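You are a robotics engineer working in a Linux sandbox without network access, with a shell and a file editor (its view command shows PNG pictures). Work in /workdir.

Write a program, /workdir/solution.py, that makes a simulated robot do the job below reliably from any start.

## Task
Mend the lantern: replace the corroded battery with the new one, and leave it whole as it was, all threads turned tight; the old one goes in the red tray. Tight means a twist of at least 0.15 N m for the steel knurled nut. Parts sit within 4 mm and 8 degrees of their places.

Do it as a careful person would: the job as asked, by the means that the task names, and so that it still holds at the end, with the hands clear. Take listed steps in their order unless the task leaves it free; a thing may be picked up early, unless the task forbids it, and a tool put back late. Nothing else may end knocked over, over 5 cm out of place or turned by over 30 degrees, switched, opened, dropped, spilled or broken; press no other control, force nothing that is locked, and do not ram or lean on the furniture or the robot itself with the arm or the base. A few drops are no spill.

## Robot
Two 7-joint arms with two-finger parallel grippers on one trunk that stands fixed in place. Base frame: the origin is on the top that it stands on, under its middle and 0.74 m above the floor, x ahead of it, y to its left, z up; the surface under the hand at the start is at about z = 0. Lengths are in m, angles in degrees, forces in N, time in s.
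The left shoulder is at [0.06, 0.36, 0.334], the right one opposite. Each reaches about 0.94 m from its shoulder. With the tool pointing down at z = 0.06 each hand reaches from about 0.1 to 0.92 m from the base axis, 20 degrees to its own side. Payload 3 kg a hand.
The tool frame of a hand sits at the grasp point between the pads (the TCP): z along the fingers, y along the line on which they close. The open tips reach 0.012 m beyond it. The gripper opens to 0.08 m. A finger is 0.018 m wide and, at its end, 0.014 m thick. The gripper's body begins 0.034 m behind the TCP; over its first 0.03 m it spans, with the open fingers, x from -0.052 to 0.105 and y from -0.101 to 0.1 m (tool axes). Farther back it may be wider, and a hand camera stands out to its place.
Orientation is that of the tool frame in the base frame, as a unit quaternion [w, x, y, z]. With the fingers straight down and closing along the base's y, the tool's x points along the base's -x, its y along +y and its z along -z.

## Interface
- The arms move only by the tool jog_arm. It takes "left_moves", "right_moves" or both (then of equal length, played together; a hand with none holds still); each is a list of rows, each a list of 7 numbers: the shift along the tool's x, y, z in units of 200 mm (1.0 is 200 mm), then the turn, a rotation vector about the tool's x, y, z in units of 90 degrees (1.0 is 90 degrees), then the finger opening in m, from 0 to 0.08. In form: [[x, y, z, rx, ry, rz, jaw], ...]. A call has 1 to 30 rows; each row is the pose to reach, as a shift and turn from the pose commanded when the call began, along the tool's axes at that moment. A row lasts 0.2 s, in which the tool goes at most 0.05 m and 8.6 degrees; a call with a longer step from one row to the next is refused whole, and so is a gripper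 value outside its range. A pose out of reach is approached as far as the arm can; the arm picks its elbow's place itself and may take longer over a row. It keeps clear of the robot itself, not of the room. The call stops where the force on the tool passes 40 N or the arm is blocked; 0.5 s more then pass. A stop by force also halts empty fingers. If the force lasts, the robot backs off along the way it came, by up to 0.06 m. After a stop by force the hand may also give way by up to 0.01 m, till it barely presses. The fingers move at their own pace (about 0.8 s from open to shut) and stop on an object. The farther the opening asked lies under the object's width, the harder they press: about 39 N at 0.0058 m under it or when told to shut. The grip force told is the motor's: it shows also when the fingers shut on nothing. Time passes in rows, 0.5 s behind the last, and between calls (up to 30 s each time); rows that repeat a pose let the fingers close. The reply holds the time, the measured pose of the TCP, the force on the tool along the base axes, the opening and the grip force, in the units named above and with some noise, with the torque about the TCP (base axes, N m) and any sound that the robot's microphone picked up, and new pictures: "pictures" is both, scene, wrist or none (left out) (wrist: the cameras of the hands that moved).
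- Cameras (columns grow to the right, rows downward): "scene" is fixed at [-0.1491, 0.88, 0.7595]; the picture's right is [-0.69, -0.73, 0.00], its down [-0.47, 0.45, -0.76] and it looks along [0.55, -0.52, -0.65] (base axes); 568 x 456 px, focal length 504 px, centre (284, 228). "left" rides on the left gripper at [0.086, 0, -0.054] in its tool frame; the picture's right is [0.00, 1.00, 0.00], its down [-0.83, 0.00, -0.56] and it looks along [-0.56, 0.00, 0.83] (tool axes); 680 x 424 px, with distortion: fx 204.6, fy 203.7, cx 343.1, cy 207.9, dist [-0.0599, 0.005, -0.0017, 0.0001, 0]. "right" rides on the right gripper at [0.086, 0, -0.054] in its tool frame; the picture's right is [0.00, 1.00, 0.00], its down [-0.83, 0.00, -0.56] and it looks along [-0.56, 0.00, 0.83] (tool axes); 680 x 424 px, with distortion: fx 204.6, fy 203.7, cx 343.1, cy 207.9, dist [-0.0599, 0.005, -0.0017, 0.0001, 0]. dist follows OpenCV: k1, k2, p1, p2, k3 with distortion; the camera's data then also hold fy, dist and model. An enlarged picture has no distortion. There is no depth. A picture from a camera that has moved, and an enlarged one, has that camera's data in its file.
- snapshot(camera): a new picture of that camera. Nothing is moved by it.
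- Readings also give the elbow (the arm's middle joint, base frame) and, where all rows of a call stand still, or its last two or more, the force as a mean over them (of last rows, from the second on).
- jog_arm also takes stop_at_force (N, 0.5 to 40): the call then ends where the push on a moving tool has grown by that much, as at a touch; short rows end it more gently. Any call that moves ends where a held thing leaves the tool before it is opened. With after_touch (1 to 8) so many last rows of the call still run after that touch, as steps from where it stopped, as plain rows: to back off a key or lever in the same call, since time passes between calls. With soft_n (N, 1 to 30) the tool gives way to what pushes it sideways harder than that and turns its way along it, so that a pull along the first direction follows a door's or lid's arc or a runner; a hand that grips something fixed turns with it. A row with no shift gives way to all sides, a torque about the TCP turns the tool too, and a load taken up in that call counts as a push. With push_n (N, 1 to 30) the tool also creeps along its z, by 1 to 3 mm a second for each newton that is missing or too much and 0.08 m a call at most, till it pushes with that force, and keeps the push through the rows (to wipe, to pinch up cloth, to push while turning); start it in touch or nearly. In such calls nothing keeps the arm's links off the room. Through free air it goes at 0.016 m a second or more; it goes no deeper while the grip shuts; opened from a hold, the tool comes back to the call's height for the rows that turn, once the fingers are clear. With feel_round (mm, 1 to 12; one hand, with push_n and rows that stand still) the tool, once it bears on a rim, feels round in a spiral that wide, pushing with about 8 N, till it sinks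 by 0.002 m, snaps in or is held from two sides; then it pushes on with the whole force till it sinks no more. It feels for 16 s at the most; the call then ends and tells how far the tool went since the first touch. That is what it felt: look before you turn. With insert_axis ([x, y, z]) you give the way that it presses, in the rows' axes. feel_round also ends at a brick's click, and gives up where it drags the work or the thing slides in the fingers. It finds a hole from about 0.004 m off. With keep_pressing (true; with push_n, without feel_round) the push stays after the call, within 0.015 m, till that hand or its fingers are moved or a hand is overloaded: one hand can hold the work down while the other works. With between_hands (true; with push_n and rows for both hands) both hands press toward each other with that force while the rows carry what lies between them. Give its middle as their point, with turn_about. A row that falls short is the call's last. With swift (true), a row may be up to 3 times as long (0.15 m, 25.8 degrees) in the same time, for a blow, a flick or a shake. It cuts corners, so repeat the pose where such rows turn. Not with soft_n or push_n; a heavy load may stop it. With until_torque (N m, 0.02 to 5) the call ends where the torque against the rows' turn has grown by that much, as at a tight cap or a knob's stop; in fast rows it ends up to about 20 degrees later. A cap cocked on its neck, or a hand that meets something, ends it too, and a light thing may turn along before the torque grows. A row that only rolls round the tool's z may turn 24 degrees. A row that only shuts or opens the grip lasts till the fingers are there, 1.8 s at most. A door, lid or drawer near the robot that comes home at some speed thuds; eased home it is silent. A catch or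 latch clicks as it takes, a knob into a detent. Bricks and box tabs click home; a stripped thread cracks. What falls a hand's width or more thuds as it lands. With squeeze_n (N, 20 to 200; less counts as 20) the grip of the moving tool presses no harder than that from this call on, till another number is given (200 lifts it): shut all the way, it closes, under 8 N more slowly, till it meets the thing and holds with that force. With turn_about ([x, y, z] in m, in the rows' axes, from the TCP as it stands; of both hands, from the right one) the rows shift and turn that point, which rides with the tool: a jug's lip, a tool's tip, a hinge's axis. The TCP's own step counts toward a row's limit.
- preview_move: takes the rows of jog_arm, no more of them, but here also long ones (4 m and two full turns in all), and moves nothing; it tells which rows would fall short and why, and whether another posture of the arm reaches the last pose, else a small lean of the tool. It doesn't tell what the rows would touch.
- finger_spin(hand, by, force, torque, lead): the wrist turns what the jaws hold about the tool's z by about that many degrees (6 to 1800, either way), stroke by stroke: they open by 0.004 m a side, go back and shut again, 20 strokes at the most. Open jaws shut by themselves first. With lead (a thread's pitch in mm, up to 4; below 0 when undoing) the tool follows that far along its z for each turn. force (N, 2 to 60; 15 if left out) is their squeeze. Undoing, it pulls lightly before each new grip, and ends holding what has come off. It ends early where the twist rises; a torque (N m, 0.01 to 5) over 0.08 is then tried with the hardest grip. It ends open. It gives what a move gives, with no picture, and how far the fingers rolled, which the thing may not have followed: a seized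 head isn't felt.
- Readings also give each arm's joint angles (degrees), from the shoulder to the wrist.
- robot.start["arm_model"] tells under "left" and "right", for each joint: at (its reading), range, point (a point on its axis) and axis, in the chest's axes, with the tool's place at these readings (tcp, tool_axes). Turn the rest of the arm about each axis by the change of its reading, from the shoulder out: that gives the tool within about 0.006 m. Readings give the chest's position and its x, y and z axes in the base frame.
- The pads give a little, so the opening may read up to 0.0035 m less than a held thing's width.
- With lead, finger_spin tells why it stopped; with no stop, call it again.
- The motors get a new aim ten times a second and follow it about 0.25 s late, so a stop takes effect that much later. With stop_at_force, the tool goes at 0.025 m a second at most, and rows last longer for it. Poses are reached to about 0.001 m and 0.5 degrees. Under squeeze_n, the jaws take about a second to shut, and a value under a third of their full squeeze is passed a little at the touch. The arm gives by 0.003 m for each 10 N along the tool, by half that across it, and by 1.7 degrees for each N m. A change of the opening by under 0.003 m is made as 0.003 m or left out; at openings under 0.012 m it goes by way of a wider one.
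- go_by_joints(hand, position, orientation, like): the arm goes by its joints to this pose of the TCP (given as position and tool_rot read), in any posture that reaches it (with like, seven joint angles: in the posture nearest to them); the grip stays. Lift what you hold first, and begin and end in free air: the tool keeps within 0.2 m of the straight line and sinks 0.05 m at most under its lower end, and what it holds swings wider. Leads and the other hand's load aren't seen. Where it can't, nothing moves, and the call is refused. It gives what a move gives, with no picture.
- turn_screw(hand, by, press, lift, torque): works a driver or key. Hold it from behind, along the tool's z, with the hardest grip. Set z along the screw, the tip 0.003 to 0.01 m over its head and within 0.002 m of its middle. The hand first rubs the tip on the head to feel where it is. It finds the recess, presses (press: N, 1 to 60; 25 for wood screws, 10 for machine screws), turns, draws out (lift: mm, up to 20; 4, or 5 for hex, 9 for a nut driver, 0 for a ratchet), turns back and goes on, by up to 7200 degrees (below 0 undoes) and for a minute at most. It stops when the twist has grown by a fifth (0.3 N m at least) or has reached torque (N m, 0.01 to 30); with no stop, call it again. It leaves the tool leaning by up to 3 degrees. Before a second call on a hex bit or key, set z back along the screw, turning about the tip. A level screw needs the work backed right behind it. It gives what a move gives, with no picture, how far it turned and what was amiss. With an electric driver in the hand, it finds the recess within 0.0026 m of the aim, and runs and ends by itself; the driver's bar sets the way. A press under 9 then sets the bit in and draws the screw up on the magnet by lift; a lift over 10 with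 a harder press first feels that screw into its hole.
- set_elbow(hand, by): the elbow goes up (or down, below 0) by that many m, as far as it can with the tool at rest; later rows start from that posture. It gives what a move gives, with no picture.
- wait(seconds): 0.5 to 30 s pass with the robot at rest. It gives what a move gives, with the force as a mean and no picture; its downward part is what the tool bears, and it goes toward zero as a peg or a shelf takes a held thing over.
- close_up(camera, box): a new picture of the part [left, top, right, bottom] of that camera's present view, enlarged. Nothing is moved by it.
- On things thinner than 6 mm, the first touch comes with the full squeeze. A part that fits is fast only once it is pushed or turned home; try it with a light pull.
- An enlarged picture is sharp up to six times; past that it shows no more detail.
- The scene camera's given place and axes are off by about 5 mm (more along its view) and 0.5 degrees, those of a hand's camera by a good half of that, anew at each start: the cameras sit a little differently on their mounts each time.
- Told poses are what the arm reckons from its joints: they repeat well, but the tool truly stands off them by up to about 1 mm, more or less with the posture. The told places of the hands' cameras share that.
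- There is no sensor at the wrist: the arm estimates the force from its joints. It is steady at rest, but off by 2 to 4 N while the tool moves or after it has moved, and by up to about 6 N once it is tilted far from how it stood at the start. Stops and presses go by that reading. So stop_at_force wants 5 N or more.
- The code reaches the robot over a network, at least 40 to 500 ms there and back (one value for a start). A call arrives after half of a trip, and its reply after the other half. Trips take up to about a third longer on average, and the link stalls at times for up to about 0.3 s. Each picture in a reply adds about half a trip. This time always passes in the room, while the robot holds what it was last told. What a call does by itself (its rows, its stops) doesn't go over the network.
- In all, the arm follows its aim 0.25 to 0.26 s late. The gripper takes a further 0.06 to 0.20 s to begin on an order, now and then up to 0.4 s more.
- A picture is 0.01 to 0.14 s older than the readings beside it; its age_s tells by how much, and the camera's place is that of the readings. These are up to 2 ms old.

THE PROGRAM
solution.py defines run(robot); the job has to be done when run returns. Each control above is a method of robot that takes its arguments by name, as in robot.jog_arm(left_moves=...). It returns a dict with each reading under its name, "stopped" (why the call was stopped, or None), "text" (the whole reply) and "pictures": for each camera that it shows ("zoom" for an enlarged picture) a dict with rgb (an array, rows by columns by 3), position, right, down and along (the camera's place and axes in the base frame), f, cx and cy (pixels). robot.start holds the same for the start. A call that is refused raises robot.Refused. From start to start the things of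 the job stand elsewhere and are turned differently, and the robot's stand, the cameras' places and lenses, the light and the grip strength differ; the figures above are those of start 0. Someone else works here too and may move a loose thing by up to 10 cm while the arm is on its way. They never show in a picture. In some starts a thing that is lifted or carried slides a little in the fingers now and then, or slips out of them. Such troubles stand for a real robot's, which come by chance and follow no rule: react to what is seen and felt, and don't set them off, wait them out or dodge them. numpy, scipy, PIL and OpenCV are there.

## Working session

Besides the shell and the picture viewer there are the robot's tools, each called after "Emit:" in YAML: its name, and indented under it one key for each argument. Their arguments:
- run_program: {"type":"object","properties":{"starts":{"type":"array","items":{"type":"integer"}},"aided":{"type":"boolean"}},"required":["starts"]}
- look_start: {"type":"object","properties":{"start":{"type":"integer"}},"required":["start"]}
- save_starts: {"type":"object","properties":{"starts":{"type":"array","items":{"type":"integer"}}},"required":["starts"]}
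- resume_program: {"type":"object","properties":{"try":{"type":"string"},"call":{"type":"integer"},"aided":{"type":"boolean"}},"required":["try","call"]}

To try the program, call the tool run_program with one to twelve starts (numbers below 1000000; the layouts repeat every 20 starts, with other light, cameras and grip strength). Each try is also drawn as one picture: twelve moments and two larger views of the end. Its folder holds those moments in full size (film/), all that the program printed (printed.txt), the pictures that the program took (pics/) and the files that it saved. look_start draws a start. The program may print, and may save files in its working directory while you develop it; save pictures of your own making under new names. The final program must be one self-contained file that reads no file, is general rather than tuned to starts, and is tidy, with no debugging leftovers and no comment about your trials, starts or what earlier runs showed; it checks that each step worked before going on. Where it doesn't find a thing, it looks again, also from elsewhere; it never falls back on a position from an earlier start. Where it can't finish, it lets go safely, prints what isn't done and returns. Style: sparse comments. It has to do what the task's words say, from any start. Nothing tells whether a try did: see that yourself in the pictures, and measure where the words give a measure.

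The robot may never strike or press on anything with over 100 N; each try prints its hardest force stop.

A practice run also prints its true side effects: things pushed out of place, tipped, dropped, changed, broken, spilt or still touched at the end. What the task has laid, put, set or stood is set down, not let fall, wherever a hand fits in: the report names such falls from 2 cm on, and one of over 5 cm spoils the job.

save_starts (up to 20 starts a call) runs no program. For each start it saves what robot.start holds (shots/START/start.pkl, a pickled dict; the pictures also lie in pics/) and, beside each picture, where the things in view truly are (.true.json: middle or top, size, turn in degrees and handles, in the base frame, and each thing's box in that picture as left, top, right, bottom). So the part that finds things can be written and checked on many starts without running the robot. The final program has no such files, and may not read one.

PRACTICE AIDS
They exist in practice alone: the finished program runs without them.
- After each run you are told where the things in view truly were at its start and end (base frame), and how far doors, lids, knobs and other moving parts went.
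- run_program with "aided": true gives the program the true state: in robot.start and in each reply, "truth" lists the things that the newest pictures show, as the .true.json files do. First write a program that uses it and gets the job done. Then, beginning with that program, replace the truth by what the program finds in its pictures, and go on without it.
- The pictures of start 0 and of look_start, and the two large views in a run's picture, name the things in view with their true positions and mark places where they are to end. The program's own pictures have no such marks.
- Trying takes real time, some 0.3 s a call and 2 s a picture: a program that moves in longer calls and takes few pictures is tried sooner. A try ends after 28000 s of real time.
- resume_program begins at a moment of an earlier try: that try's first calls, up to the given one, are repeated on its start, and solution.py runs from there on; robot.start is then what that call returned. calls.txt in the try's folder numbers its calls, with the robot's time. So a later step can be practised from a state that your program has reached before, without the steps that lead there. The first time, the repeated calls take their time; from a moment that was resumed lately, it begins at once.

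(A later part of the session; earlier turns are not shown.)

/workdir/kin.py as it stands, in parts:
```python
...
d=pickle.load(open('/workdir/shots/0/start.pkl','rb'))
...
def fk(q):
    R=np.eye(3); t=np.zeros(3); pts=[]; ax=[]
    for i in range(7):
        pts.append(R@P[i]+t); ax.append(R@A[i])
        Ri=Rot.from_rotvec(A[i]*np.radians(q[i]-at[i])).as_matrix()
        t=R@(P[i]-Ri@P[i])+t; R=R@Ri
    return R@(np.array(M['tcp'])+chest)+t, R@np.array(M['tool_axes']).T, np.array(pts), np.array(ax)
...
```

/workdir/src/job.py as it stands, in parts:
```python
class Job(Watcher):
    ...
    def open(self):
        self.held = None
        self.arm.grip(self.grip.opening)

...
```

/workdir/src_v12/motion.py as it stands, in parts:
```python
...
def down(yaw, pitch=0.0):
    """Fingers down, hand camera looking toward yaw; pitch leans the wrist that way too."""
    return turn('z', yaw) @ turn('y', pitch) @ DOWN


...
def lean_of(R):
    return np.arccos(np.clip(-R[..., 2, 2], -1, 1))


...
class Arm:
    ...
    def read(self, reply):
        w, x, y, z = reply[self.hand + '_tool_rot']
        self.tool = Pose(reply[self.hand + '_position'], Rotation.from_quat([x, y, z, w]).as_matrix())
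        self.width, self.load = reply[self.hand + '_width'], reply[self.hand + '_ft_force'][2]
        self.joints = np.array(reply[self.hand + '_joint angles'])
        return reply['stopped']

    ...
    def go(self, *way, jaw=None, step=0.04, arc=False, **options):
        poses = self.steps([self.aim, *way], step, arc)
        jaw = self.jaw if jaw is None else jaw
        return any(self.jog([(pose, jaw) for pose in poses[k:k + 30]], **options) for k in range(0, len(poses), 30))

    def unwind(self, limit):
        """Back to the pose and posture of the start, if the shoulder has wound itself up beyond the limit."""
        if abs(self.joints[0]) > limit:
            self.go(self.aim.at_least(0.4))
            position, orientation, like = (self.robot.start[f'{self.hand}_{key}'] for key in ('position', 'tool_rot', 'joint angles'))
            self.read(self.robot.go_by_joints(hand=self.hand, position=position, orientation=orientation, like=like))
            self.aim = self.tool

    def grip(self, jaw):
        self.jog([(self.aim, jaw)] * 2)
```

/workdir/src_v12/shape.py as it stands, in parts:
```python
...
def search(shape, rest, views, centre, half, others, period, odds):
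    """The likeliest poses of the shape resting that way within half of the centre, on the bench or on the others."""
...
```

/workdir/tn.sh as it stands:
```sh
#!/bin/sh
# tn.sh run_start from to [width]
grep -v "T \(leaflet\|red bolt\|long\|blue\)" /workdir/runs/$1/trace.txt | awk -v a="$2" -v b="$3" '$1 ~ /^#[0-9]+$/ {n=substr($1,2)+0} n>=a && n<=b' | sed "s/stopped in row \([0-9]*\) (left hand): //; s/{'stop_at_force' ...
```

```bash
cd /workdir && grep -n -B3 -A1 "leant" runs/050_start281/trace.txt | cut -c1-300; grep -h "leant" runs/02[24]_*/trace.txt | cut -c1-260 | head -12; sed -n 1,60p src/trace.py | cut -c1-220; cat kin.py | head -60
```

```text
200-  #122 close_up [273, 161, 409, 246]
201-    fit NUT see [0.0527 0.7292 0.0106] yaw 150.8 tilt 90.0 moved [-0.4 -0.9  0. ] -1.9 share 0.81 
202-  #123 t1355 jog1  [0.0902, 0.729, 0.0567] yaw -0.4 tilt 30.0 f [-1.1, -0.3, 1.7] tz 0.29 w 0.0293 q [-164  -68  113]  
203:  #124 t1358 jog12 {'stop_at_force': 7} [0.0686, 0.7306, 0.0197] yaw -0.1 tilt 29.8 f [-1.0, -0.2, 1.4] tz 0.15 w 0.0293 q [-164  -82  117]  the left forearm leant on something, up to 34 N | hardest press of base, trunk or arm so far: 34 N
204:  #125 t1359 jog2  [0.0679, 0.7294, 0.019] yaw -0.1 tilt 29.7 f [-1.4, 1.4, 1.8] tz 0.11 w 0.0205 q [-164  -82  117]  the left forearm leant on something, up to 34 N | hardest press of base, trunk or arm so far: 34 N
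205:  #126 t1361 jog4  [0.0675, 0.7291, 0.0376] yaw -0.1 tilt 29.8 f [-2.0, -0.4, -1.5] tz -0.09 w 0.0205 q [-163  -81  114]  the left forearm leant on something, up to 20 N | hardest press of base, trunk or arm so far: 34 N
206-SET_DOWN t1361
  #718 t1995 jog18 {'stop_at_force': 6} [0.4445, 0.6914, 0.0653] yaw 99.8 tilt 40.0 f [-2.0, 1.8, 0.7] tz -0.26 w 0.0199 STOP stopped in row 10 (left hand): the arm was blocked (forearm  the left forearm leant on something, up to 38 N | hardest press of base, 
  #509 t1615 jog12 {'stop_at_force': 7} [0.4165, 0.5464, 0.0824] yaw -106.6 tilt 30.2 f [0.0, -0.7, -1.1] tz -0.1 w 0.0702 STOP stopped in row 6 (left hand): the arm was blocked (forearm o the left forearm leant on something, up to 41 N | hardest press of base
  #194 t473 jog6 {'stop_at_force': 15} [0.614, 0.6954, 0.0541] yaw 119.7 tilt 0.3 f [1.0, 0.1, -3.4] tz 0.11 w 0.0194  the left forearm leant on something, up to 8 N
  #195 t476 jog18 {'stop_at_force': 6} [0.6143, 0.6947, 0.0299] yaw 119.7 tilt 0.1 f [0.6, 1.7, -2.2] tz -0.11 w 0.0194 STOP stopped in row 12 (left hand): the arm was blocked; the comm the left forearm leant on something, up to 12 N | stops so far: 1
  #195 t538 jog3 {'stop_at_force': 15} [0.6194, 0.6973, 0.107] yaw 120.0 tilt 1.0 f [1.5, -1.5, 0.2] tz -0.26 w 0.0192 STOP stopped in row 2 (left hand): the arm was blocked (forearm o the left forearm leant on something, up to 44 N | hardest press of base, tr
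  #196 t540 jog4  [0.6253, 0.6985, 0.108] yaw 116.2 tilt 1.8 f [1.2, -1.4, 0.1] tz -0.11 w 0.0192 STOP stopped in row 3 (left hand): the arm was blocked (forearm o the left forearm leant on something, up to 40 N | hardest press of base, trunk or arm so far: 43
  #197 t547 jog27  [0.3742, 0.5746, 0.2593] yaw -59.6 tilt 0.3 f [2.0, -0.1, 0.8] tz -0.11 w 0.0192  the left forearm leant on something, up to 9 N | hardest press of base, trunk or arm so far: 43 N | stops so far: 3, the hardest at 49 N
  #375 t965 jog18 {'stop_at_force': 6} [0.5246, 0.6357, 0.015] yaw -59.7 tilt 0.1 f [0.7, 0.0, 1.2] tz 0.16 w 0.0194 STOP stopped in row 18 (left hand): the force on the tool changed the left forearm leant on something, up to 10 N | stops so far: 1, the hardes


import pickle, json, time, traceback, sys
TR = open('trace.txt', 'w', buffering=1)
QUIET = False
def tr(*a): print(*a, file=TR)
np.set_printoptions(precision=4, suppress=True, linewidth=200)
STATE = dict(n=0, t=0, truth={}, job=None, pic=0, fits=[])
WATCH = ('orange lantern', 'new battery', 'lantern hood', 'lantern handle', 'steel knurled nut', 'red tray', 'corroded', 'contact', 'leaflet', 'red bolt', 'long valve', 'blue gauge')
def tilt_of(R): return np.degrees(np.arccos(np.clip(R[2, 2], -1, 1)))
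class Proxy:
    def __init__(s, robot): s._r = robot; s.start = robot.start; s.Refused = robot.Refused
    def __getattr__(s, name):
        f = getattr(s._r, name)
        def call(**kw):
            rep = f(**kw); STATE['n'] += 1; STATE['t'] = rep.get('time', STATE['t'])
            extra = [l for l in rep['text'].split('\n') if not l.startswith(('time', 'left_', 'right_', 'chest')) and 'joints allow' not in l and l.strip()]
            opts = {k: v for k, v in kw.items() if not k.endswith('moves')}
            if name in ('snapshot', 'close_up'):
                STATE['pic'] = STATE['n']; STATE['last'] = list(rep['pictures'].values())[0]
                tr('  #%d %s' % (STATE['n'], name), opts.get('box', ''))
            elif 'left_position' in rep:
                w, x, y, z = rep['left_tool_rot']; R = Rotation.from_quat([x, y, z, w]).as_matrix()
                tr('  #%d t%.0f %s%d' % (STATE['n'], STATE['t'], name[:3], len(kw.get('left_moves', []))), opts or '', rep['left_position'], 'yaw %.1f tilt %.1f' % (wrap(yaw_of(R)), 180 - tilt_of(R)), 'f', rep['left_ft_f
            else: tr('  #%d %s' % (STATE['n'], name), ' | '.join(extra))
            if name in ('snapshot', 'close_up'):
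                now = {}; STATE.setdefault('alltruth', []).append([t for t in rep.get('truth', []) if 'centre' in t])
                for t in rep.get('truth', []):
                    if any(k in t['name'] for k in WATCH) and 'centre' in t: now.setdefault(t['name'], []).append((*t['centre'], t['yaw'], t['tilt']))
                    new = [e for e in v if e not in STATE['truth'].get(k, [])[-3:]]
                    if new: tr('      T', k, *new); STATE['truth'][k] = STATE['truth'].get(k, [])[-2:] + new if k in ('leaflet', 'steel knurled nut') else new
            return rep
        return call
def shape_name(shape):
    return next((k for k, v in globals().items() if v is shape), {6: 'HOODED', 11: 'LIDDED', 13: 'WHOLE'}.get(len(shape.pieces), 'OTHER'))
_fit = fit
def note_fit(by, shape, pose, out, share, views, others, calibrate=False):
    tr('    fit', shape_name(shape), by, out.p, 'yaw %.1f tilt %.1f' % (out.yaw, tilt_of(out.R)), 'moved', (1000 * (out.p - pose.p)).round(1), '%.1f' % wrap(out.yaw - pose.yaw), 'share %.2f' % share, ('mount %s' % (views
    STATE['fits'].append(dict(call=STATE['n'], by=by, shape=shape_name(shape), start=(pose.p, pose.R), out=(out.p, out.R), share=share, mount=views[0].lens.mount.copy(), cast=views[0].lens.cast.copy(),
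                              others=[(shape_name(s), p.p, p.R) for s, p in others], views=[getattr(v, 'call', None) for v in views], hands=[getattr(v, 'hand', None) for v in views]))
def fit(shape, pose, views, *a, **kw):
    out, share = _fit(shape, pose, views, *a, **kw)
    by = sys._getframe(1).f_code.co_name
    if by not in ('judge', '_best_fit', 'best_fit'): note_fit(by, shape, pose, out, share, views, kw.get('others', a[1] if len(a) > 1 else ()), kw.get('calibrate'))
    return out, share
_best_fit = best_fit
def best_fit(shape, guesses, view, *a, **kw):
    out, share = _best_fit(shape, guesses, view, *a, **kw)
    note_fit(sys._getframe(1).f_code.co_name, shape, guesses[0], out, share, [view], kw.get('others', a[1] if len(a) > 1 else ()))
    return out, share
_cands = Job.candidates
def _c(self, part, views, centre, half, rests, *a):
    t = time.process_time(); out = _cands(self, part, views, centre, half, rests, *a)
    def which(p): return int(np.argmax([r.R[2] @ p.R[2] for r in part.rests]))
    tr('    cands', part.name, 'half', half[0], '%.1fs' % (time.process_time() - t), *['[%.2f %.2f r%d %s]' % (a, b, which(p), (p.place(part.shape.middle) * 1000).round().astype(int)) for a, b, p in out[:4]])
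    STATE.setdefault('finds', []).append(dict(call=STATE['n'], part=self.parts.index(part), views=[v.call for v in views], hands=[v.hand for v in views], centre=centre, half=half, mount=self.lens.mount.copy(), cast=self.
        poses=[p.pose and (p.pose.p, p.pose.R) for p in self.parts], mounted=[self.parts.index(p) for p in self.mounted], truth=STATE.get('alltruth', [])[-3:]))
    return out
Job.candidates = _c
import numpy as np, pickle
from scipy.spatial.transform import Rotation as Rot
d=pickle.load(open('/workdir/shots/0/start.pkl','rb'))
M=d['arm_model']['left']; chest=np.array(d['chest position'])
at=np.array(M['at']); P=np.array(M['point'])+chest; A=np.array(M['axis']); A/=np.linalg.norm(A,axis=1)[:,None]
lim=np.array(M['range'])
def fk(q):
    R=np.eye(3); t=np.zeros(3); pts=[]; ax=[]
    for i in range(7):
        pts.append(R@P[i]+t); ax.append(R@A[i])
        Ri=Rot.from_rotvec(A[i]*np.radians(q[i]-at[i])).as_matrix()
        t=R@(P[i]-Ri@P[i])+t; R=R@Ri
    return R@(np.array(M['tcp'])+chest)+t, R@np.array(M['tool_axes']).T, np.array(pts), np.array(ax)
if __name__=='__main__':
    np.set_printoptions(precision=4,suppress=True)
    for q in ([0,0,0,0,0,0,0],[0,0,0,90,0,90,0],[-69.4, -86.2, 66.3, 168.5, 66.1, 90.9, -64.7],[39.2, -78.1, -62.2, 173.8, -61.1, 80.9, -56.6]):
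        p,R,pts,ax=fk(q); print(q,p); print(R); print(pts); print(ax)
```

```bash
cd /workdir && sed -n 20,32p runs/056_start317/calls.txt | cut -c1-250; sed -n 325,332p runs/056_start317/calls.txt | cut -c1-250; wc -l runs/056_start317/calls.txt; grep -n "def travel" -A32 src/job.py; grep -n "unwind" src/*.py | cut -c1-150
```

```text
20 39.2 s jog_arm
21 41.6 s jog_arm
22 43.0 s jog_arm
23 44.4 s jog_arm
24 44.5 s close_up
25 50.3 s jog_arm
26 51.2 s jog_arm
27 51.3 s close_up
28 54.8 s jog_arm
29 55.6 s jog_arm
30 55.7 s close_up
31 59.0 s jog_arm
32 59.9 s jog_arm
325 713.7 s jog_arm
326 720.6 s jog_arm
327 722.4 s jog_arm
328 729.2 s jog_arm
329 733.9 s jog_arm
330 735.1 s jog_arm
331 736.5 s jog_arm
332 736.6 s close_up
573 runs/056_start317/calls.txt
9:    def travel(self, goal):
10-        """Up, across and down to the goal, high enough to pass over everything."""
11-        self.arm.unwind(160)
12-        start, cloud = self.arm.aim, hand_points(self.arm.jaw)
13-        if self.held:
14-            cloud = np.vstack([cloud, self.hold.place(self.held.shape.cloud)])
15-        gap = self.room(self.held)
16-
17-        def room(tool, sag=0.0):
18-            return gap(np.vstack([self.arm.underside(tool, self.arm.jaw), tool.place(cloud)]) - UP * sag)
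19-
20-        wanted = np.clip(min(room(start), room(goal)), 0.012, 0.025)
21-        lowest = start.p[2] if self.held else min(start.p[2], goal.p[2])
22-        if np.linalg.norm((goal.p - start.p)[:2]) > 0.04:
23-            lowest = max(lowest, 0.115 - (cloud @ goal.R[2]).min())
24-        for z in np.arange(lowest, max(lowest, 0.42) + 0.001, 0.01):
25-            way = [start.at_least(z), goal.at_least(z)]
26-            if min(room(tool, 0.015) for tool in self.arm.steps(way, 0.015, arc=True)) >= wanted:
27-                break
28-        self.arm.go(*way, arc=True)
29-        if self.arm.go(goal, arc=True, stop_at_force=15):
30-            raise Trouble('the hand met something on its way')
31-        if self.held:
32-            self.held.pose = self.arm.tool @ self.hold
33-
34-    def calibrate(self):
35-        views = []
36-        for yaw, z in ((-90, 0.25), (0, 0.21), (90, 0.25), (180, 0.22)):
37-            self.travel(self.body.pose @ Pose([0, 0, z], down(yaw)))
38-            views.append(self.picture((self.whole, self.body.pose)))
39-            if yaw == -90:
40-                self.fit_lantern(views[0])
41-        self.put_lantern(fit(self.whole, self.body.pose, views, calibrate=True)[0])
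src/job.py:11:        self.arm.unwind(160)
src/job.py:426:        self.arm.unwind(140)
src/look.py:34:        self.arm.unwind(140)
src/motion.py:200:    def unwind(self, limit):
```

```bash
cd /workdir && cat > t57.py <<'E'
import re,glob,numpy as np,collections
from kin import fk
rows=[]
for f in sorted(glob.glob('runs/0[345]*_start*/trace.txt')):
    run=f.split('/')[1]
    if int(run[:3])<36: continue
    for l in open(f):
        m=re.search(r'#(\d+) t\d+ \w+ .*?\[([-\d.e]+), ([-\d.e]+), ([-\d.e]+)\] yaw ([-\d.]+) tilt ([-\d.]+).* q \[\s*(-?\d+)\s+(-?\d+)\s+(-?\d+)\]',l)
        if m:
            v=list(map(float,m.groups()))
            e=fk([*v[6:9],90,0,90,0])[2][3]
            rows.append((run,*v,*e,'leant' in l))
runs=sorted({r[0] for r in rows}); print(len(runs),'runs')
for lim in (100,110,120,130,140,150,160):
    print(lim,[ (r) for r in runs if any(x[0]==r and abs(x[7])>lim for x in rows)].__len__())
for r in runs:
    w=[x for x in rows if x[0]==r and abs(x[7])>120]
    if w:
        x=max(w,key=lambda x:abs(x[7])); print(r,len(w),'call',int(x[1]),np.round(x[2:5],3),'yaw',x[5],'tilt',x[6],'q',x[7:10],'elbow',np.round(x[10:13],2),any(y[13] for y in w))
print('low forward elbows')
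for r in runs:
    w=[x for x in rows if x[0]==r and x[12]<0.5 and x[10]>0.12]
    if w:
        x=min(w,key=lambda x:x[12]); print(r,len(w),'call',int(x[1]),np.round(x[2:5],3),'yaw',x[5],'tilt',x[6],'q',x[7:10],'elbow',np.round(x[10:13],2),any(y[13] for y in w))
E
python3 t57.py; ./tn.sh 050_start281 112 124 140
```

```text
91 runs
100 48
110 40
120 35
130 34
140 33
150 27
160 14
036_start179 11 call 291 [0.371 0.691 0.083] yaw 89.9 tilt 0.3 q (-157.0, -34.0, 118.0) elbow [0.28 0.35 0.57] False
036_start180 4 call 341 [0.14  0.67  0.083] yaw 49.7 tilt 0.0 q (-152.0, -3.0, 82.0) elbow [0.1  0.43 0.65] False
036_start194 29 call 252 [0.341 0.54  0.187] yaw -60.1 tilt 0.2 q (-153.0, 49.0, 111.0) elbow [-0.1   0.53  0.56] False
036_start195 20 call 284 [0.161 0.661 0.075] yaw 100.0 tilt 0.1 q (-164.0, -11.0, 106.0) elbow [0.16 0.41 0.64] False
036_start198 44 call 269 [0.239 0.635 0.168] yaw 43.1 tilt 0.1 q (-164.0, 99.0, 98.0) elbow [-0.22  0.53  0.3 ] False
037_start195 18 call 259 [0.157 0.679 0.061] yaw 100.1 tilt 0.3 q (-163.0, -35.0, 109.0) elbow [0.28 0.38 0.58] False
037_start201 9 call 210 [0.351 0.697 0.33 ] yaw -7.5 tilt 0.4 q (-155.0, 46.0, 116.0) elbow [-0.09  0.51  0.58] False
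037_start204 4 call 299 [0.191 0.651 0.038] yaw 109.8 tilt 0.1 q (-160.0, -37.0, 116.0) elbow [0.29 0.35 0.56] False
041_start198 21 call 302 [0.228 0.635 0.059] yaw -55.0 tilt 0.1 q (-163.0, -17.0, 121.0) elbow [0.21 0.39 0.62] False
041_start204 6 call 317 [0.17  0.66  0.086] yaw 100.3 tilt 0.2 q (-140.0, -5.0, 76.0) elbow [0.12 0.42 0.65] False
041_start218 21 call 296 [0.19  0.649 0.014] yaw 99.9 tilt 0.5 q (-154.0, -55.0, 116.0) elbow [0.34 0.3  0.49] False
042_start222 18 call 439 [0.371 0.63  0.026] yaw -121.2 tilt 0.4 q (-164.0, -33.0, 135.0) elbow [0.29 0.36 0.57] False
042_start225 3 call 323 [0.312 0.625 0.33 ] yaw -11.9 tilt 0.3 q (-153.0, 69.0, 123.0) elbow [-0.16  0.55  0.49] False
042_start227 1 call 297 [0.17  0.662 0.083] yaw 110.1 tilt 0.2 q (-127.0, -2.0, 59.0) elbow [0.1  0.43 0.65] False
042_start235 26 call 182 [0.42  0.701 0.082] yaw -79.9 tilt 0.2 q (-161.0, -37.0, 122.0) elbow [0.3  0.35 0.56] False
043_start230 12 call 270 [0.42  0.63  0.016] yaw -20.0 tilt 0.2 q (-149.0, -51.0, 123.0) elbow [0.33 0.28 0.5 ] False
043_start231 11 call 288 [0.16  0.661 0.039] yaw 39.7 tilt 0.2 q (-164.0, -39.0, 114.0) elbow [0.3  0.37 0.56] False
043_start242 25 call 322 [0.41  0.701 0.04 ] yaw -19.8 tilt 0.1 q (-154.0, -57.0, 116.0) elbow [0.35 0.3  0.48] False
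045_start230 5 call 538 [0.498 0.771 0.33 ] yaw -128.2 tilt 0.3 q (-162.0, -22.0, 111.0) elbow [0.22 0.39 0.62] False
045_start231 8 call 669 [0.448 0.531 0.067] yaw 10.3 tilt 45.2 q (-156.0, -47.0, 118.0) elbow [0.32 0.32 0.52] False
045_start232 6 call 139 [0.169 0.666 0.059] yaw 100.3 tilt 0.2 q (-163.0, -29.0, 111.0) elbow [0.25 0.38 0.6 ] False
045_start236 6 call 551 [0.449 0.521 0.067] yaw 9.7 tilt 45.1 q (-154.0, -46.0, 117.0) elbow [0.32 0.31 0.53] False
046_start264 6 call 294 [0.121 0.67  0.085] yaw 96.8 tilt 0.2 q (-149.0, -5.0, 77.0) elbow [0.11 0.42 0.65] False
046_start268 16 call 324 [0.402 0.693 0.059] yaw -19.5 tilt 0.2 q (-155.0, -46.0, 118.0) elbow [0.32 0.32 0.53] False
046_start269 12 call 256 [0.421 0.7   0.075] yaw 100.3 tilt 0.2 q (-157.0, -43.0, 118.0) elbow [0.31 0.33 0.54] False
046_start270 20 call 332 [0.371 0.69  0.085] yaw -120.0 tilt 0.3 q (-164.0, -27.0, 124.0) elbow [0.26 0.37 0.59] False
047_start275 6 call 332 [0.431 0.682 0.038] yaw 89.8 tilt 0.2 q (-154.0, -52.0, 120.0) elbow [0.34 0.3  0.5 ] False
047_start281 3 call 312 [0.422 0.754 0.33 ] yaw 124.5 tilt 0.3 q (-142.0, -41.0, 81.0) elbow [0.27 0.3  0.58] False
047_start284 19 call 276 [0.237 0.639 0.177] yaw 65.9 tilt 0.3 q (-164.0, 99.0, 100.0) elbow [-0.22  0.52  0.3 ] False
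049_start281 6 call 117 [0.42  0.65  0.016] yaw 103.2 tilt 0.2 q (-144.0, -63.0, 115.0) elbow [0.34 0.25 0.45] False
050_start281 13 call 120 [0.098 0.732 0.079] yaw 1.5 tilt 30.1 q (-164.0, -60.0, 109.0) elbow [0.36 0.36 0.47] True
051_start303 17 call 433 [0.361 0.629 0.018] yaw -117.6 tilt 0.4 q (-164.0, -34.0, 136.0) elbow [0.29 0.35 0.56] False
051_start304 8 call 289 [0.015 0.668 0.33 ] yaw 38.5 tilt 0.2 q (-145.0, -58.0, 40.0) elbow [0.28 0.27 0.56] False
054_start317 3 call 132 [0.143 0.651 0.4  ] yaw 156.2 tilt 0.3 q (-145.0, -76.0, 43.0) elbow [0.33 0.24 0.47] False
056_start317 6 call 25 [0.084 0.72  0.059] yaw 179.7 tilt 29.9 q (-164.0, -65.0, 113.0) elbow [0.37 0.35 0.44] True
low forward elbows
036_start194 1 call 227 [0.477 0.159 0.33 ] yaw 162.6 tilt 0.2 q (-65.0, 65.0, 112.0) elbow [0.24 0.58 0.5 ] False
036_start195 8 call 225 [0.16  0.66  0.015] yaw 100.0 tilt 0.2 q (-157.0, -60.0, 114.0) elbow [0.36 0.32 0.46] False
036_start198 2 call 315 [0.397 0.168 0.331] yaw 158.3 tilt 0.0 q (-65.0, 82.0, 120.0) elbow [0.25 0.61 0.42] False
037_start195 7 call 260 [0.157 0.679 0.022] yaw 100.1 tilt 0.3 q (-160.0, -60.0, 113.0) elbow [0.36 0.33 0.46] False
037_start201 13 call 660 [0.323 0.506 0.162] yaw -19.8 tilt 30.1 q (-96.0, -66.0, 87.0) elbow [0.17 0.08 0.47] False
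037_start204 4 call 327 [0.477 0.262 0.033] yaw 0.1 tilt 0.1 q (-90.0, -54.0, 116.0) elbow [0.13 0.08 0.49] False
041_start198 3 call 243 [0.272 0.58  0.33 ] yaw 128.8 tilt 0.0 q (-115.0, -80.0, 51.0) elbow [0.25 0.11 0.44] False
041_start218 11 call 513 [0.424 0.395 0.162] yaw -31.5 tilt 25.3 q (-88.0, -70.0, 89.0) elbow [0.13 0.06 0.44] False
042_start222 13 call 532 [0.264 0.404 0.162] yaw 40.9 tilt 30.0 q (-88.0, -74.0, 78.0) elbow [0.13 0.06 0.44] False
042_start235 25 call 234 [0.423 0.44  0.33 ] yaw 92.7 tilt 0.2 q (-95.0, -82.0, 59.0) elbow [0.16 0.06 0.42] False
043_start230 4 call 365 [0.48  0.447 0.33 ] yaw 90.5 tilt 0.2 q (-99.0, -73.0, 64.0) elbow [0.18 0.08 0.46] False
043_start231 5 call 306 [0.441 0.521 0.038] yaw 10.2 tilt 0.3 q (-120.0, -60.0, 111.0) elbow [0.27 0.15 0.47] False
043_start242 22 call 305 [0.38  0.549 0.014] yaw 40.4 tilt 0.2 q (-121.0, -67.0, 113.0) elbow [0.28 0.14 0.43] False
044_start231 11 call 1652 [0.314 0.519 0.329] yaw 153.3 tilt 0.3 q (-98.0, -78.0, 50.0) elbow [0.16 0.07 0.45] False
044_start236 14 call 1149 [0.39  0.426 0.41 ] yaw 97.0 tilt 0.1 q (91.0, -99.0, -42.0) elbow [0.12 0.68 0.35] False
045_start230 23 call 1108 [0.277 0.585 0.33 ] yaw 128.7 tilt 0.3 q (-119.0, -84.0, 53.0) elbow [0.27 0.12 0.42] False
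045_start232 7 call 1129 [0.29  0.552 0.33 ] yaw 160.4 tilt 0.3 q (-102.0, -74.0, 49.0) elbow [0.18 0.09 0.47] False
045_start236 3 call 525 [0.275 0.569 0.33 ] yaw 159.8 tilt 0.3 q (-115.0, -84.0, 51.0) elbow [0.25 0.11 0.42] False
046_start268 1 call 282 [0.418 0.503 0.33 ] yaw 101.9 tilt 0.2 q (-98.0, -68.0, 60.0) elbow [0.17 0.1  0.49] False
046_start269 3 call 259 [0.42  0.7   0.015] yaw 100.1 tilt 0.3 q (-156.0, -60.0, 119.0) elbow [0.36 0.31 0.46] False
046_start270 3 call 319 [0.16  0.659 0.035] yaw 100.3 tilt 0.0 q (-155.0, -57.0, 110.0) elbow [0.35 0.31 0.48] False
047_start275 2 call 332 [0.431 0.682 0.038] yaw 89.8 tilt 0.2 q (-154.0, -52.0, 120.0) elbow [0.34 0.3  0.5 ] False
047_start281 12 call 575 [0.466 0.457 0.329] yaw 92.6 tilt 0.4 q (-100.0, -75.0, 63.0) elbow [0.18 0.08 0.45] False
049_start281 6 call 117 [0.42  0.65  0.016] yaw 103.2 tilt 0.2 q (-144.0, -63.0, 115.0) elbow [0.34 0.25 0.45] False
050_start281 7 call 124 [0.069 0.731 0.02 ] yaw -0.1 tilt 29.8 q (-164.0, -82.0, 117.0) elbow [0.39 0.34 0.34] True
051_start303 6 call 516 [0.377 0.459 0.162] yaw -19.8 tilt 25.0 q (-94.0, -79.0, 87.0) elbow [0.16 0.06 0.4 ] False
054_start317 2 call 130 [0.144 0.651 0.33 ] yaw 156.5 tilt 0.3 q (-142.0, -80.0, 51.0) elbow [0.34 0.22 0.44] False
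056_start317 5 call 26 [0.085 0.72  0.021] yaw -179.6 tilt 30.0 q (-164.0, -75.0, 118.0) elbow [0.38 0.34 0.38] True
  #112 close_up [274, 166, 410, 251]
    fit NUT see [0.0531 0.7299 0.0106] yaw 0.5 tilt 90.0 moved [0.2 0.1 0. ] 0.5 share 0.86 
EXAMINE nut t1321
  #113 t1328 jog30  [0.0359, 0.7724, 0.3201] yaw -1.8 tilt 12.2 f [0.9, -0.3, 3.8] w 0.0293 q [-104  -20    6]  
  #114 t1330 jog10  [0.0479, 0.7986, 0.3303] yaw -80.2 tilt 0.3 f [-0.3, -0.1, 1.1] w 0.0293 q [-92 -19   0]  
  #115 close_up [274, 123, 410, 208]
  #116 t1334 jog17  [0.0067, 0.6847, 0.3298] yaw 40.2 tilt 0.1 f [0.1, 2.4, 1.2] w 0.0293 q [-116  -42   16]  
  #117 close_up [274, 123, 410, 208]
  #118 t1338 jog16  [0.1262, 0.7055, 0.3295] yaw 160.2 tilt 0.1 f [-2.4, 0.4, 1.1] w 0.0293 q [-135  -54   48]  
  #119 close_up [274, 123, 410, 208]
    cands nut half 0.025 0.7s [0.56 0.70 r1 [ 60 730  11]] [0.40 0.55 r1 [ 63 730  11]] [0.33 0.54 r0 [ 62 732   7]] [0.32 0.52 r2 [ 60 730 
    grip regrasp [ 7.  0. 15.] w 0.0215 lean 30 effort 0.01 7.2s
    parking [0.3499 0.2298 0.    ] rest 0 tip 30 lean 30 cz 0.0 effort 0.04 7.2s
LIFT nut t1338
  #120 t1353 jog22  [0.0979, 0.7319, 0.079] yaw 1.5 tilt 30.1 f [-0.3, 0.1, 2.4] w 0.0293 q [-164  -60  109]  
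  #121 t1354 jog1 sf15 [0.0986, 0.7314, 0.0695] yaw 1.5 tilt 30.1 f [-1.5, -0.1, 1.9] w 0.0293 q [-164  -64  110]  
  #122 close_up [273, 161, 409, 246]
    fit NUT see [0.0527 0.7292 0.0106] yaw 150.8 tilt 90.0 moved [-0.4 -0.9  0. ] -1.9 share 0.81 
  #123 t1355 jog1  [0.0902, 0.729, 0.0567] yaw -0.4 tilt 30.0 f [-1.1, -0.3, 1.7] w 0.0293 q [-164  -68  113]  
  #124 t1358 jog12 sf7 [0.0686, 0.7306, 0.0197] yaw -0.1 tilt 29.8 f [-1.0, -0.2, 1.4] w 0.0293 q [-164  -82  117]  the left forearm leant o
```

```bash
cd /workdir && cat ed.py && python3 - <<'E'
import re
p='src/job.py'; s=open(p).read()
s=s.replace('''    def travel(self, goal):
        """Up, across and down to the goal, high enough to pass over everything."""
        self.arm.unwind(160)
        start, cloud''','''    def cross(self, goal):
        """Up and across to over the goal, high enough to pass over everything."""
        start, cloud''')
s=s.replace('''        self.arm.go(*way, arc=True)
        if self.arm.go(goal, arc=True, stop_at_force=15):''','''        self.arm.go(*way, arc=True)

    def travel(self, goal):
        """A wound-up shoulder hangs the forearm low beside a leaning hand, so it is unwound before going down."""
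        self.arm.unwind(160)
        self.cross(goal)
        if lean_of(goal.R) > 0.2 and goal.p[2] < 0.15 and self.arm.unwind(120):
            self.cross(goal)
        if self.arm.go(goal, arc=True, stop_at_force=15):''')
open(p,'w').write(s)
p='src/motion.py'; s=open(p).read()
s=s.replace('''        if abs(self.joints[0]) > limit:
''','''        if wound := abs(self.joints[0]) > limit:
''')
s=s.replace('''like=like))
            self.aim = self.tool
''','''like=like))
            self.aim = self.tool
        return wound
''')
open(p,'w').write(s)
E
sed -n 1,262p src/job.py; ./build.sh trace.py x14.py
```

```text
def sub(f, a, b, n=1):
    s=open('/workdir/src/'+f).read(); assert s.count(a)>=1, (f,a); assert n==0 or s.count(a)==n, (f,a,s.count(a)); open('/workdir/src/'+f,'w').write(s.replace(a,b))
def between(f, a, b, new):
    s=open('/workdir/src/'+f).read(); i=s.index(a); j=s.index(b,i) if b else len(s); open('/workdir/src/'+f,'w').write(s[:i]+new+s[j:])


class Job(Watcher):
    def __init__(self, robot):
        super().__init__(robot)
        self.held = self.grip = self.hold = self.sighted = self.goal = self.place = self.home = None
        self.tight, self.dragged, self.patience = [], 0.0, 40

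    def cross(self, goal):
        """Up and across to over the goal, high enough to pass over everything."""
        start, cloud = self.arm.aim, hand_points(self.arm.jaw)
        if self.held:
            cloud = np.vstack([cloud, self.hold.place(self.held.shape.cloud)])
        gap = self.room(self.held)

        def room(tool, sag=0.0):
            return gap(np.vstack([self.arm.underside(tool, self.arm.jaw), tool.place(cloud)]) - UP * sag)

        wanted = np.clip(min(room(start), room(goal)), 0.012, 0.025)
        lowest = start.p[2] if self.held else min(start.p[2], goal.p[2])
        if np.linalg.norm((goal.p - start.p)[:2]) > 0.04:
            lowest = max(lowest, 0.115 - (cloud @ goal.R[2]).min())
        for z in np.arange(lowest, max(lowest, 0.42) + 0.001, 0.01):
            way = [start.at_least(z), goal.at_least(z)]
            if min(room(tool, 0.015) for tool in self.arm.steps(way, 0.015, arc=True)) >= wanted:
                break
        self.arm.go(*way, arc=True)

    def travel(self, goal):
        """A wound-up shoulder hangs the forearm low beside a leaning hand, so it is unwound before going down."""
        self.arm.unwind(160)
        self.cross(goal)
        if lean_of(goal.R) > 0.2 and goal.p[2] < 0.15 and self.arm.unwind(120):
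            self.cross(goal)
        if self.arm.go(goal, arc=True, stop_at_force=15):
            raise Trouble('the hand met something on its way')
        if self.held:
            self.held.pose = self.arm.tool @ self.hold

    def calibrate(self):
        views = []
        for yaw, z in ((-90, 0.25), (0, 0.21), (90, 0.25), (180, 0.22)):
            self.travel(self.body.pose @ Pose([0, 0, z], down(yaw)))
            views.append(self.picture((self.whole, self.body.pose)))
            if yaw == -90:
                self.fit_lantern(views[0])
        self.put_lantern(fit(self.whole, self.body.pose, views, calibrate=True)[0])

    def approach(self, part, grip):
        self.grip, self.arm.jaw, self.goal = grip, grip.opening, part.pose @ grip
        self.travel(self.goal.backed(HOVER))
        self.see(part)
        tool = part.pose @ grip
        if tool.apart(self.goal)[1] > 20:
            raise Trouble(f'the {part.name} stands turned')
        self.arm.go(tool.backed(HOVER - 0.015))
        if self.arm.go(tool, step=0.004, stop_at_force=7):
            raise Trouble(f'the hand met something at the {part.name}')

    def close_on(self, part):
        self.arm.grip(0.0)
        if not self.holding():
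            self.lose(part, 'is not between the fingers')

    def holding(self):
        return self.arm.jaw == 0 and -0.005 < self.arm.width - self.grip.width < 0.003

    def take(self, part):
        self.close_on(part)
        off = (part.pose @ self.grip).local(self.arm.tool.p)
        self.held, self.hold = part, Pose(-off * [1, 0, 1]) @ self.grip.inverse()

    def sight(self, part):
        """Note how the part looks in the fingers, to tell later how far it slid."""
        view = self.picture((part.shape, part.pose))
        tool = view.told @ self.eye.inverse()
        doubt = np.kron(np.eye(2), tool.R) @ np.diag([0.003, 0.001, 0.003, 0.01, 0.02, 0.01])
        pose, share = fit(part.shape, tool @ self.hold, [view], doubt, self.things(part))
        if share < 0.55:
            self.open()
            self.lose(part)
        self.sighted = tool.inverse() @ pose

    def see_hold(self):
        """Correct the hold for a slide, and measure the lantern in the same picture."""
        part, pose = self.held, self.arm.tool @ self.hold
        view = self.picture((part.shape, pose), (BODY, self.body.pose))
        tool = view.told @ self.eye.inverse()
        before = tool @ self.sighted
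        now, share = best_fit(part.shape, [before.raised(-drop) for drop in (0, 0.004, 0.008, 0.012)], view, SLID,
                              self.things(part), 0.003)
        if share < 0.45:
            raise Trouble(f'the {part.name} has shifted in the fingers')
        slide = Pose((now.p - before.p) @ tool.R)
        self.hold, self.sighted = slide @ self.hold, slide @ self.sighted
        part.pose = tool @ self.hold
        self.fit_lantern(view)

    def lower(self, tool, force=6):
        """Down till the load bears; returns by how much the tool stays above its goal."""
        self.arm.go(*map(tool.raised, np.linspace(0.002, -0.008, 9)), step=0.0025, stop_at_force=force)
        return self.arm.tool.p[2] - tool.p[2]

    def open(self):
        self.held = None
        self.arm.grip(self.grip.opening)

    def let_go(self, part):
        self.open()
        self.arm.go(self.arm.aim.backed(HOVER), step=0.02)
        self.see(part)

    def carry_lantern(self, pose):
        """By its handle and just off the bench."""
        self.take(self.body)
        self.arm.go(self.arm.aim.raised(0.011), step=0.004)
        self.arm.go((pose @ self.grip).raised(0.011), step=0.012)
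        self.lower(pose @ self.grip)
        self.put_lantern(pose)
        self.let_go(self.body)

    def move_lantern(self, loose, aside=False):
        self.approach(self.body, self.lantern_grip(self.body.pose))
        self.watch()
        self.home = self.home or self.body.pose
        self.carry_lantern(self.lantern_place(self.grip, loose, aside))

    def bring_lantern(self, pose):
        self.approach(self.body, self.lantern_grip(self.body.pose, pose))
        self.carry_lantern(pose)

    def return_lantern(self, pose=None):
        """Where no one grip serves all the way, it is taken anew halfway."""
        pose = pose or self.home
        try:
            self.lantern_grip(self.body.pose, pose)
        except Trouble:
            self.bring_lantern(self.body.pose.nudged(self.body.pose.way_to(pose) / 2))
        self.bring_lantern(pose)

    def at_nut(self, nut, angle=0.0):
        return (standing(*nut.pose.p[:2], self.seat(nut).p[2], self.body.pose.yaw) @ nut.grip).turned(angle)

    def wind(self, nut, degrees):
        nut.slack = min(nut.slack + degrees, THREAD)
        nut.pose = standing(*nut.pose.p[:2], self.seat(nut).p[2], self.body.pose.yaw)

    def follow(self, nut, angles):
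        """See how far the lantern has turned about the nut; the angles are guesses."""
        pivot, before = Pose(nut.pose.p), self.body.pose
        self.fit_lantern(self.picture((BODY, before), (HANDLE, self.handle.pose)),
                         *[pivot.turned(angle) @ pivot.inverse() @ before for angle in angles])
        return wrap(self.body.pose.yaw - before.yaw)

    def spin_nut(self, nut, sign, strokes):
        """Quick strokes on a nut that runs free; a sign above 0 undoes."""
        self.arm.go(self.at_nut(nut, -sign * STROKE), jaw=nut.grip.opening)
        rows, swing = [], sign * np.linspace(-STROKE, STROKE, 5)
        for _ in range(strokes):
            for angle in swing:
                rows.append((self.at_nut(nut, angle), 0.0))
                self.wind(nut, sign * GAIN / len(swing))
            rows += [(self.at_nut(nut, angle), nut.grip.opening) for angle in swing[::-1]]
        self.arm.jog(rows)
        self.follow(nut, (0, 6 * sign))

    def wrench(self, nut, sign, steps):
        """A slow stroke that presses the lantern to the bench, whose friction then sets the twist.

        Returns whether the nut took the lantern along under that push, at once or bit by bit.
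        """
        self.arm.go(self.at_nut(nut, -sign * STROKE), jaw=nut.grip.opening)
        self.close_on(nut)
        height, firm = self.arm.tool.p[2], False
        ease = 0.85 if nut.slack < -240 else 1.0  # weak fingers slip on the knurl under the full push
        self.arm.go(self.arm.aim.raised(-PUSH * ease), step=0.0015, pressing=True)
        self.follow(nut, (0,))
        for _ in range(steps):
            self.arm.go(self.arm.aim.turned(sign * 10), pressing=True)
            followed = self.follow(nut, (0, 5 * sign, 10 * sign))
            self.wind(nut, sign * 10 - followed)
            sunk = height - self.arm.tool.p[2] > 0.003
            if self.arm.load > 17 * ease and not sunk:
                self.dragged += sign * followed
                firm = sign * followed > 5 or self.dragged > 14
            if firm or sunk or sign * followed > 5:
                break
        self.arm.go(self.arm.aim.raised(PUSH * ease - 0.001), step=0.004, pressing=True)
        self.open()
        return firm

    def unscrew(self, nut):
        nut.pose, self.dragged = Pose(nut.pose.p, self.body.pose.R), 0.0
        self.approach(nut, nut.grip)
        if nut.slack < 30 and self.wrench(nut, 1, 4) and self.wrench(nut, 1, 4):
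            raise Trouble('a nut is seized')
        while nut.slack < THREAD:
            self.spin_nut(nut, 1, 3)
        for _ in range(8):
            self.arm.go(self.at_nut(nut, -6))
            self.take(nut)
            self.arm.go(self.at_nut(nut))
            if not self.arm.go(self.arm.aim.raised(0.006), step=0.001, stop_at_force=6):
                return
            self.open()
            self.wrench(nut, 1, 8)
        raise Trouble('a nut does not come off')

    def screw_on(self, nut):
        self.dragged = 0.0
        while nut.slack > GAIN:
            self.spin_nut(nut, -1, int(min(3, nut.slack // GAIN)))
        while nut.slack > -720:
            if self.wrench(nut, -1, 8):
                nut.slack = 0
                self.tight.append(nut)
                self.arm.go(self.at_nut(nut))
                return
        nut.slack = THREAD
        raise Trouble('a nut does not turn tight')

    def take_off(self, part, choose_place):
        if part in self.nuts:
            self.unscrew(part)
        else:
            self.approach(part, part.grip)
            self.take(part)
        self.watch()
        self.place = choose_place(part, self.grip)
        self.mounted.remove(part)
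        self.arm.go(self.arm.aim.raised(CLEAR - (self.arm.aim @ self.hold).p[2]), step=0.006)
        for nut in self.fallen_on(part):
            self.tip_off(part, nut)
            self.place = choose_place(part, self.grip)
        self.set_down(*self.place)

    def tip_off(self, part, nut):
        side = np.sign(self.seat(part).local(nut.middle)[0])
        way = [pose.raised(0.003) @ self.hold.inverse() for pose in self.tipping(part, side)]
        self.travel(way[0].raised(0.02))
        self.arm.go(*way, step=0.012)
        nut.pose = standing(*part.pose.place([side * 0.065, 0, 0])[:2])
        self.arm.go(self.arm.aim.raised(0.04), step=0.006)

    def set_down(self, release, rest):
        part, self.goal = self.held, release @ self.hold.inverse()
        self.travel(self.goal.raised(0.04))
        if part is self.old and self.in_tray(part):
            self.see(self.tray)
        if not -0.007 < self.lower(self.goal) < 0.024:
            raise Trouble(f'the {part.name} does not reach the bench')
        part.pose = rest
        self.let_go(part)

    def park(self):
        with suppress(Trouble):
            self.place = self.free_place(self.held, self.grip)
        self.set_down(*self.place)

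    def lift(self, part, grip):
        self.approach(part, grip)
        self.take(part)
1877 solution.py
```

Emit:
resume_program:
  try: "052_start317"
  call: 303

```text
start 317: the program ran to its end; ended at 1283 s after 271 calls; force stops 0; side effects: none; picture: runs/057_start317/film.png
truly, at the start (base frame, m): orange lantern middle [0.241, 0.414, 0.074], turned -98.0 degrees; new battery middle [0.216, 0.307, 0.053], turned -78.0 degrees; lantern hood middle [0.264, 0.411, 0.101], turned -98.0 degrees; lantern handle middle [0.264, 0.411, 0.147], turned -98.0 degrees; steel knurled nut middle [0.27, 0.454, 0.138], turned -98.0 degrees; steel knurled nut middle [0.258, 0.369, 0.138], turned -98.0 degrees; scrap tray top [0.247, 0.627, 0.004], turned -61.0 degrees; leaflet middle [0.582, -0.12, 0.133], turned -90.0 degrees; long valve cover middle [0.398, 0.03, 0.007], turned -90.0 degrees; leaflet middle [0.567, 0.328, 0.133], turned -96.0 degrees; red tray middle [0.247, 0.627, 0.015], turned -61.0 degrees; red bolt carton middle [0.408, 0.284, 0.01], turned -98.0 degrees; rubber valve cap middle [0.283, 0.048, 0.006], turned -90.0 degrees; rubber valve cap middle [0.283, 0.094, 0.006], turned -90.0 degrees; refilled battery middle [0.298, -0.12, 0.058], turned -90.0 degrees; rubber valve cap middle [0.283, 0.002, 0.006], turned -90.0 degrees
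truly, at the end (base frame, m): orange lantern middle [0.241, 0.414, 0.074], turned -98.0 degrees; lantern hood middle [0.264, 0.411, 0.101], turned -98.0 degrees; lantern handle middle [0.263, 0.411, 0.147], turned -98.0 degrees; steel knurled nut middle [0.27, 0.454, 0.138], turned 99.0 degrees; steel knurled nut middle [0.258, 0.369, 0.138], turned -38.0 degrees; corroded battery middle [0.247, 0.626, 0.057], turned -75.0 degrees; scrap tray top [0.247, 0.627, 0.004], turned -61.0 degrees; red bolt carton middle [0.408, 0.283, 0.01], turned -98.0 degrees; leaflet middle [0.567, 0.328, 0.133], turned -96.0 degrees; plate pack middle [0.371, -0.416, 0.06], turned -90.0 degrees; plate pack middle [0.371, -0.478, 0.06], turned -90.0 degrees; plate pack middle [0.265, -0.416, 0.06], turned -90.0 degrees; plate pack middle [0.265, -0.478, 0.06], turned -90.0 degrees; red tray middle [0.247, 0.627, 0.015], turned -61.0 degrees; drying board middle [0.318, -0.478, 0.01], turned -90.0 degrees; rubber valve cap middle [0.283, 0.094, 0.006], turned -90.0 degrees
truly, parts that move: flat brown box inner wall turns from 90 (shut) to 0 (open) degrees: 0 at the start, 0 to 0 on the way, 0 at the end; flat brown box wall top turns from 90 (shut) to 0 (open) degrees: -0 at the start, -0 to -0 on the way, -0 at the end; flat brown box front wall turns from 90 (shut) to 0 (open) degrees: -0 at the start, -0 to -0 on the way, -0 at the end; flat brown box right front ear turns from 90 (shut) to 0 (open) degrees: -0 at the start, -0 to -0 on the way, -0 at the end; flat brown box left front ear turns from 90 (shut) to 0 (open) degrees: -0 at the start, -0 to -0 on the way, -0 at the end; flat brown box right side turns from 90 (shut) to 0 (open) degrees: -0 at the start, -0 to -0 on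 the way, -0 at the end; flat brown box left side turns from 90 (shut) to 0 (open) degrees: -0 at the start, -0 to -0 on the way, -0 at the end
!! #29 stopped in row 21 (left hand): the arm was blocked (forearm 
!! #53 the handle is not where it was
t=1283 calls=271
```

```bash
cd /workdir && ./tn.sh 057_start317 20 45 330; grep -c leant runs/057_start317/trace.txt; grep "!!" runs/057_start317/trace.txt
```

```text
  #20 t712 jog12 sf7 [0.3593, 0.2282, 0.055] yaw -82.5 tilt 29.9 f [-0.1, -0.9, 2.0] w 0.0359 q [-81 -25 121]  
  #21 t713 jog2  [0.3593, 0.228, 0.055] yaw -82.5 tilt 29.9 f [-0.1, -0.9, 1.8] w 0.0242 q [-81 -25 121]  
  #22 t715 jog4  [0.3591, 0.228, 0.0752] yaw -82.5 tilt 29.9 f [0.2, 0.3, -1.0] w 0.0238 q [-75 -21 114]  
SET_DOWN t715
  #23 t722 jog30  [0.2051, 0.6821, 0.2134] yaw 134.6 tilt 29.6 f [0.8, -1.0, 1.8] w 0.0238 q [-119  -41   70]  
  #24 t724 jog6  [0.0833, 0.7188, 0.2127] yaw 179.9 tilt 29.9 f [-0.3, -1.2, 1.0] w 0.0238 q [-142  -46   73]  
  #25 t725 jog5  [0.0839, 0.719, 0.401] yaw -180.0 tilt 30.0 f [-0.6, 0.3, 0.7] w 0.0238 q [-136  -55   50]  
  #26 t730 go_0 {'hand': 'left', 'position': [0.2997, 0.4614, 0.3583], 'orientation': [0.0, 0.0, 1.0, 0.0], 'like': [-5.0, -58.9, -14.5, 160.2, -12.6, 78.1, -9.9]} [0.2997, 0.4613, 0.3581] yaw 0.2 tilt 0.3 f [-0.6, 0.2, 0.1] w 0.0238 q [ -6 -59 -14]  
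  #27 t735 jog24  [0.0844, 0.721, 0.3584] yaw 179.7 tilt 29.7 f [0.0, 0.7, 1.1] w 0.0238 q [-72 -30  -1]  
  #28 t750 jog8 sf15 [0.0848, 0.7213, 0.0591] yaw 179.7 tilt 29.8 f [-0.2, 0.3, 1.4] w 0.0238 q [-160  -74  111]  
  #29 t755 jog24 sf6 [0.0857, 0.7245, 0.0204] yaw 180.0 tilt 29.7 f [0.3, 0.1, 0.8] w 0.0238 q [-164  -76  118] STOP the arm was blocked (forearm  the left forearm leant on something, up to 47 N | hardest press of base, trunk or arm so far: 46 N | stops so far: 1
!! Trouble the arm was blocked (forearm on something outside); the commanded pose is now the measured one
RECOVER t755
FREE_HAND t755
PARK t755
    parking [0.0539 0.75   0.0379] rest 1 tip 20 lean 30 cz 0.0 effort 0.51 0.3s
SET_DOWN t755
  #30 t758 jog10  [0.0859, 0.7255, 0.3995] yaw -180.0 tilt 29.7 f [-1.3, 0.1, 0.6] w 0.0238 q [-152  -74   57]  the left forearm leant on something, up to 19 N | hardest press of base, trunk or arm so far: 46 N | stops so far: 1
  #31 t763 go_0 {'hand': 'left', 'position': [0.2997, 0.4614, 0.3583], 'orientation': [0.0, 0.0, 1.0, 0.0], 'like': [-5.0, -58.9, -14.5, 160.2, -12.6, 78.1, -9.9]} [0.3002, 0.4614, 0.3583] yaw 0.1 tilt 0.3 f [0.0, -0.2, -0.2] w 0.0238 q [ -6 -59 -14]  hardest press of base, trunk or arm so far: 46 N | stops so far: 1
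  #32 t768 jog24  [0.0736, 0.7508, 0.3586] yaw 179.9 tilt 30.1 f [0.3, -1.4, 0.9] w 0.0238 q [-70 -25  -4]  hardest press of base, trunk or arm so far: 46 N | stops so far: 1
  #33 t783 jog8 sf15 [0.0731, 0.7504, 0.059] yaw 179.8 tilt 30.4 f [-0.6, -0.9, 1.8] w 0.0238 q [-164  -82  110]  hardest press of base, trunk or arm so far: 46 N | stops so far: 1
  #34 t787 jog24 sf6 [0.073, 0.7504, 0.0204] yaw 179.9 tilt 30.6 f [-1.3, -0.2, 1.8] w 0.0238 q [-163  -89  115] STOP touch hardest press of base, trunk or arm so far: 46 N | stops so far: 1
  #35 t789 jog2  [0.0729, 0.7504, 0.0204] yaw 179.9 tilt 30.0 f [-0.4, -0.2, 1.8] w 0.0359 q [-164  -89  115]  hardest press of base, trunk or arm so far: 46 N | stops so far: 1
  #36 t790 jog4  [0.1035, 0.7495, 0.0723] yaw 179.8 tilt 29.9 f [-0.9, 0.0, 0.8] w 0.0359 q [-159  -86  106]  hardest press of base, trunk or arm so far: 46 N | stops so far: 1
  #37 close_up [214, 159, 471, 319]
    fit HANDLE see [0.0582 0.751  0.0379] yaw -0.3 tilt 140.0 moved [4.3 1.  0. ] -0.3 share 0.57 
  #38 t793 jog9  [0.1018, 0.7511, 0.4002] yaw 180.0 tilt 29.9 f [-0.5, -0.6, 1.6] w 0.0359 q [-156  -72   60]  hardest press of base, trunk or arm so far: 46 N | stops so far: 1
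  #39 t798 go_0 {'hand': 'left', 'position': [0.2997, 0.4614, 0.3583], 'orientation': [0.0, 0.0, 1.0, 0.0], 'like': [-5.0, -58.9, -14.5, 160.2, -12.6, 78.1, -9.9]} [0.2998, 0.4619, 0.3586] yaw 0.1 tilt 0.2 f [0.0, 0.5, 1.3] w 0.0359 q [ -6 -59 -14]  hardest press of base, trunk or arm so far: 46 N | stops so far: 1
REFIT handle t798
PICK_UP handle t798
SET_RIGHT handle t798
    grip regrasp [-42.   0.   3.] w 0.0237 lean 50 effort 0.00 0.5s
    parking [0.3398 0.21   0.    ] rest 0 tip 40 lean 50 cz 0.0 effort 0.06 0.5s
LIFT handle t798
  #40 t804 jog18  [-0.0202, 0.7521, 0.1638] yaw -0.5 tilt 49.5 f [-0.5, -0.2, -0.8] w 0.0359 q [-26 -66 -99]  hardest press of base, trunk or arm so far: 46 N | stops so far: 1
  #41 t808 jog2 sf15 [-0.0231, 0.7517, 0.1011] yaw -0.2 tilt 50.6 f [-0.1, -0.7, 0.4] w 0.0359 q [ -20  -68 -109]  hardest press of base, trunk or arm so far: 46 N | stops so far: 1
  #42 close_up [236, 118, 447, 249]
    fit HANDLE see [0.0642 0.7512 0.0379] yaw -0.1 tilt 140.0 moved [6.  0.2 0. ] 0.2 share 0.76 
  #43 t809 jog1  [-0.0055, 0.7512, 0.0915] yaw -0.2 tilt 50.6 f [-1.2, -1.2, -0.4] w 0.0359 q [ -19  -68 -111]  hardest press of base, trunk or arm so far: 46 N | stops so far: 1
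  #44 t812 jog12 sf7 [0.0296, 0.7515, 0.0624] yaw -0.2 tilt 50.2 f [0.9, -0.7, -0.7] w 0.0359 q [ -13  -69 -116]  hardest press of base, trunk or arm so far: 46 N | stops so far: 1
  #45 t813 jog2  [0.0296, 0.7515, 0.0625] yaw -0.2 tilt 50.2 f [0.8, -0.8, -0.8] w 0.0242 q [ -13  -69 -116]  hardest press of base, trunk or arm so far: 46 N | stops so far: 1
2
!! Trouble stopped in row 21 (left hand): the arm was blocked (forearm on something outside); the commanded pose is now the measured one
!! Trouble the handle is not where it was
```

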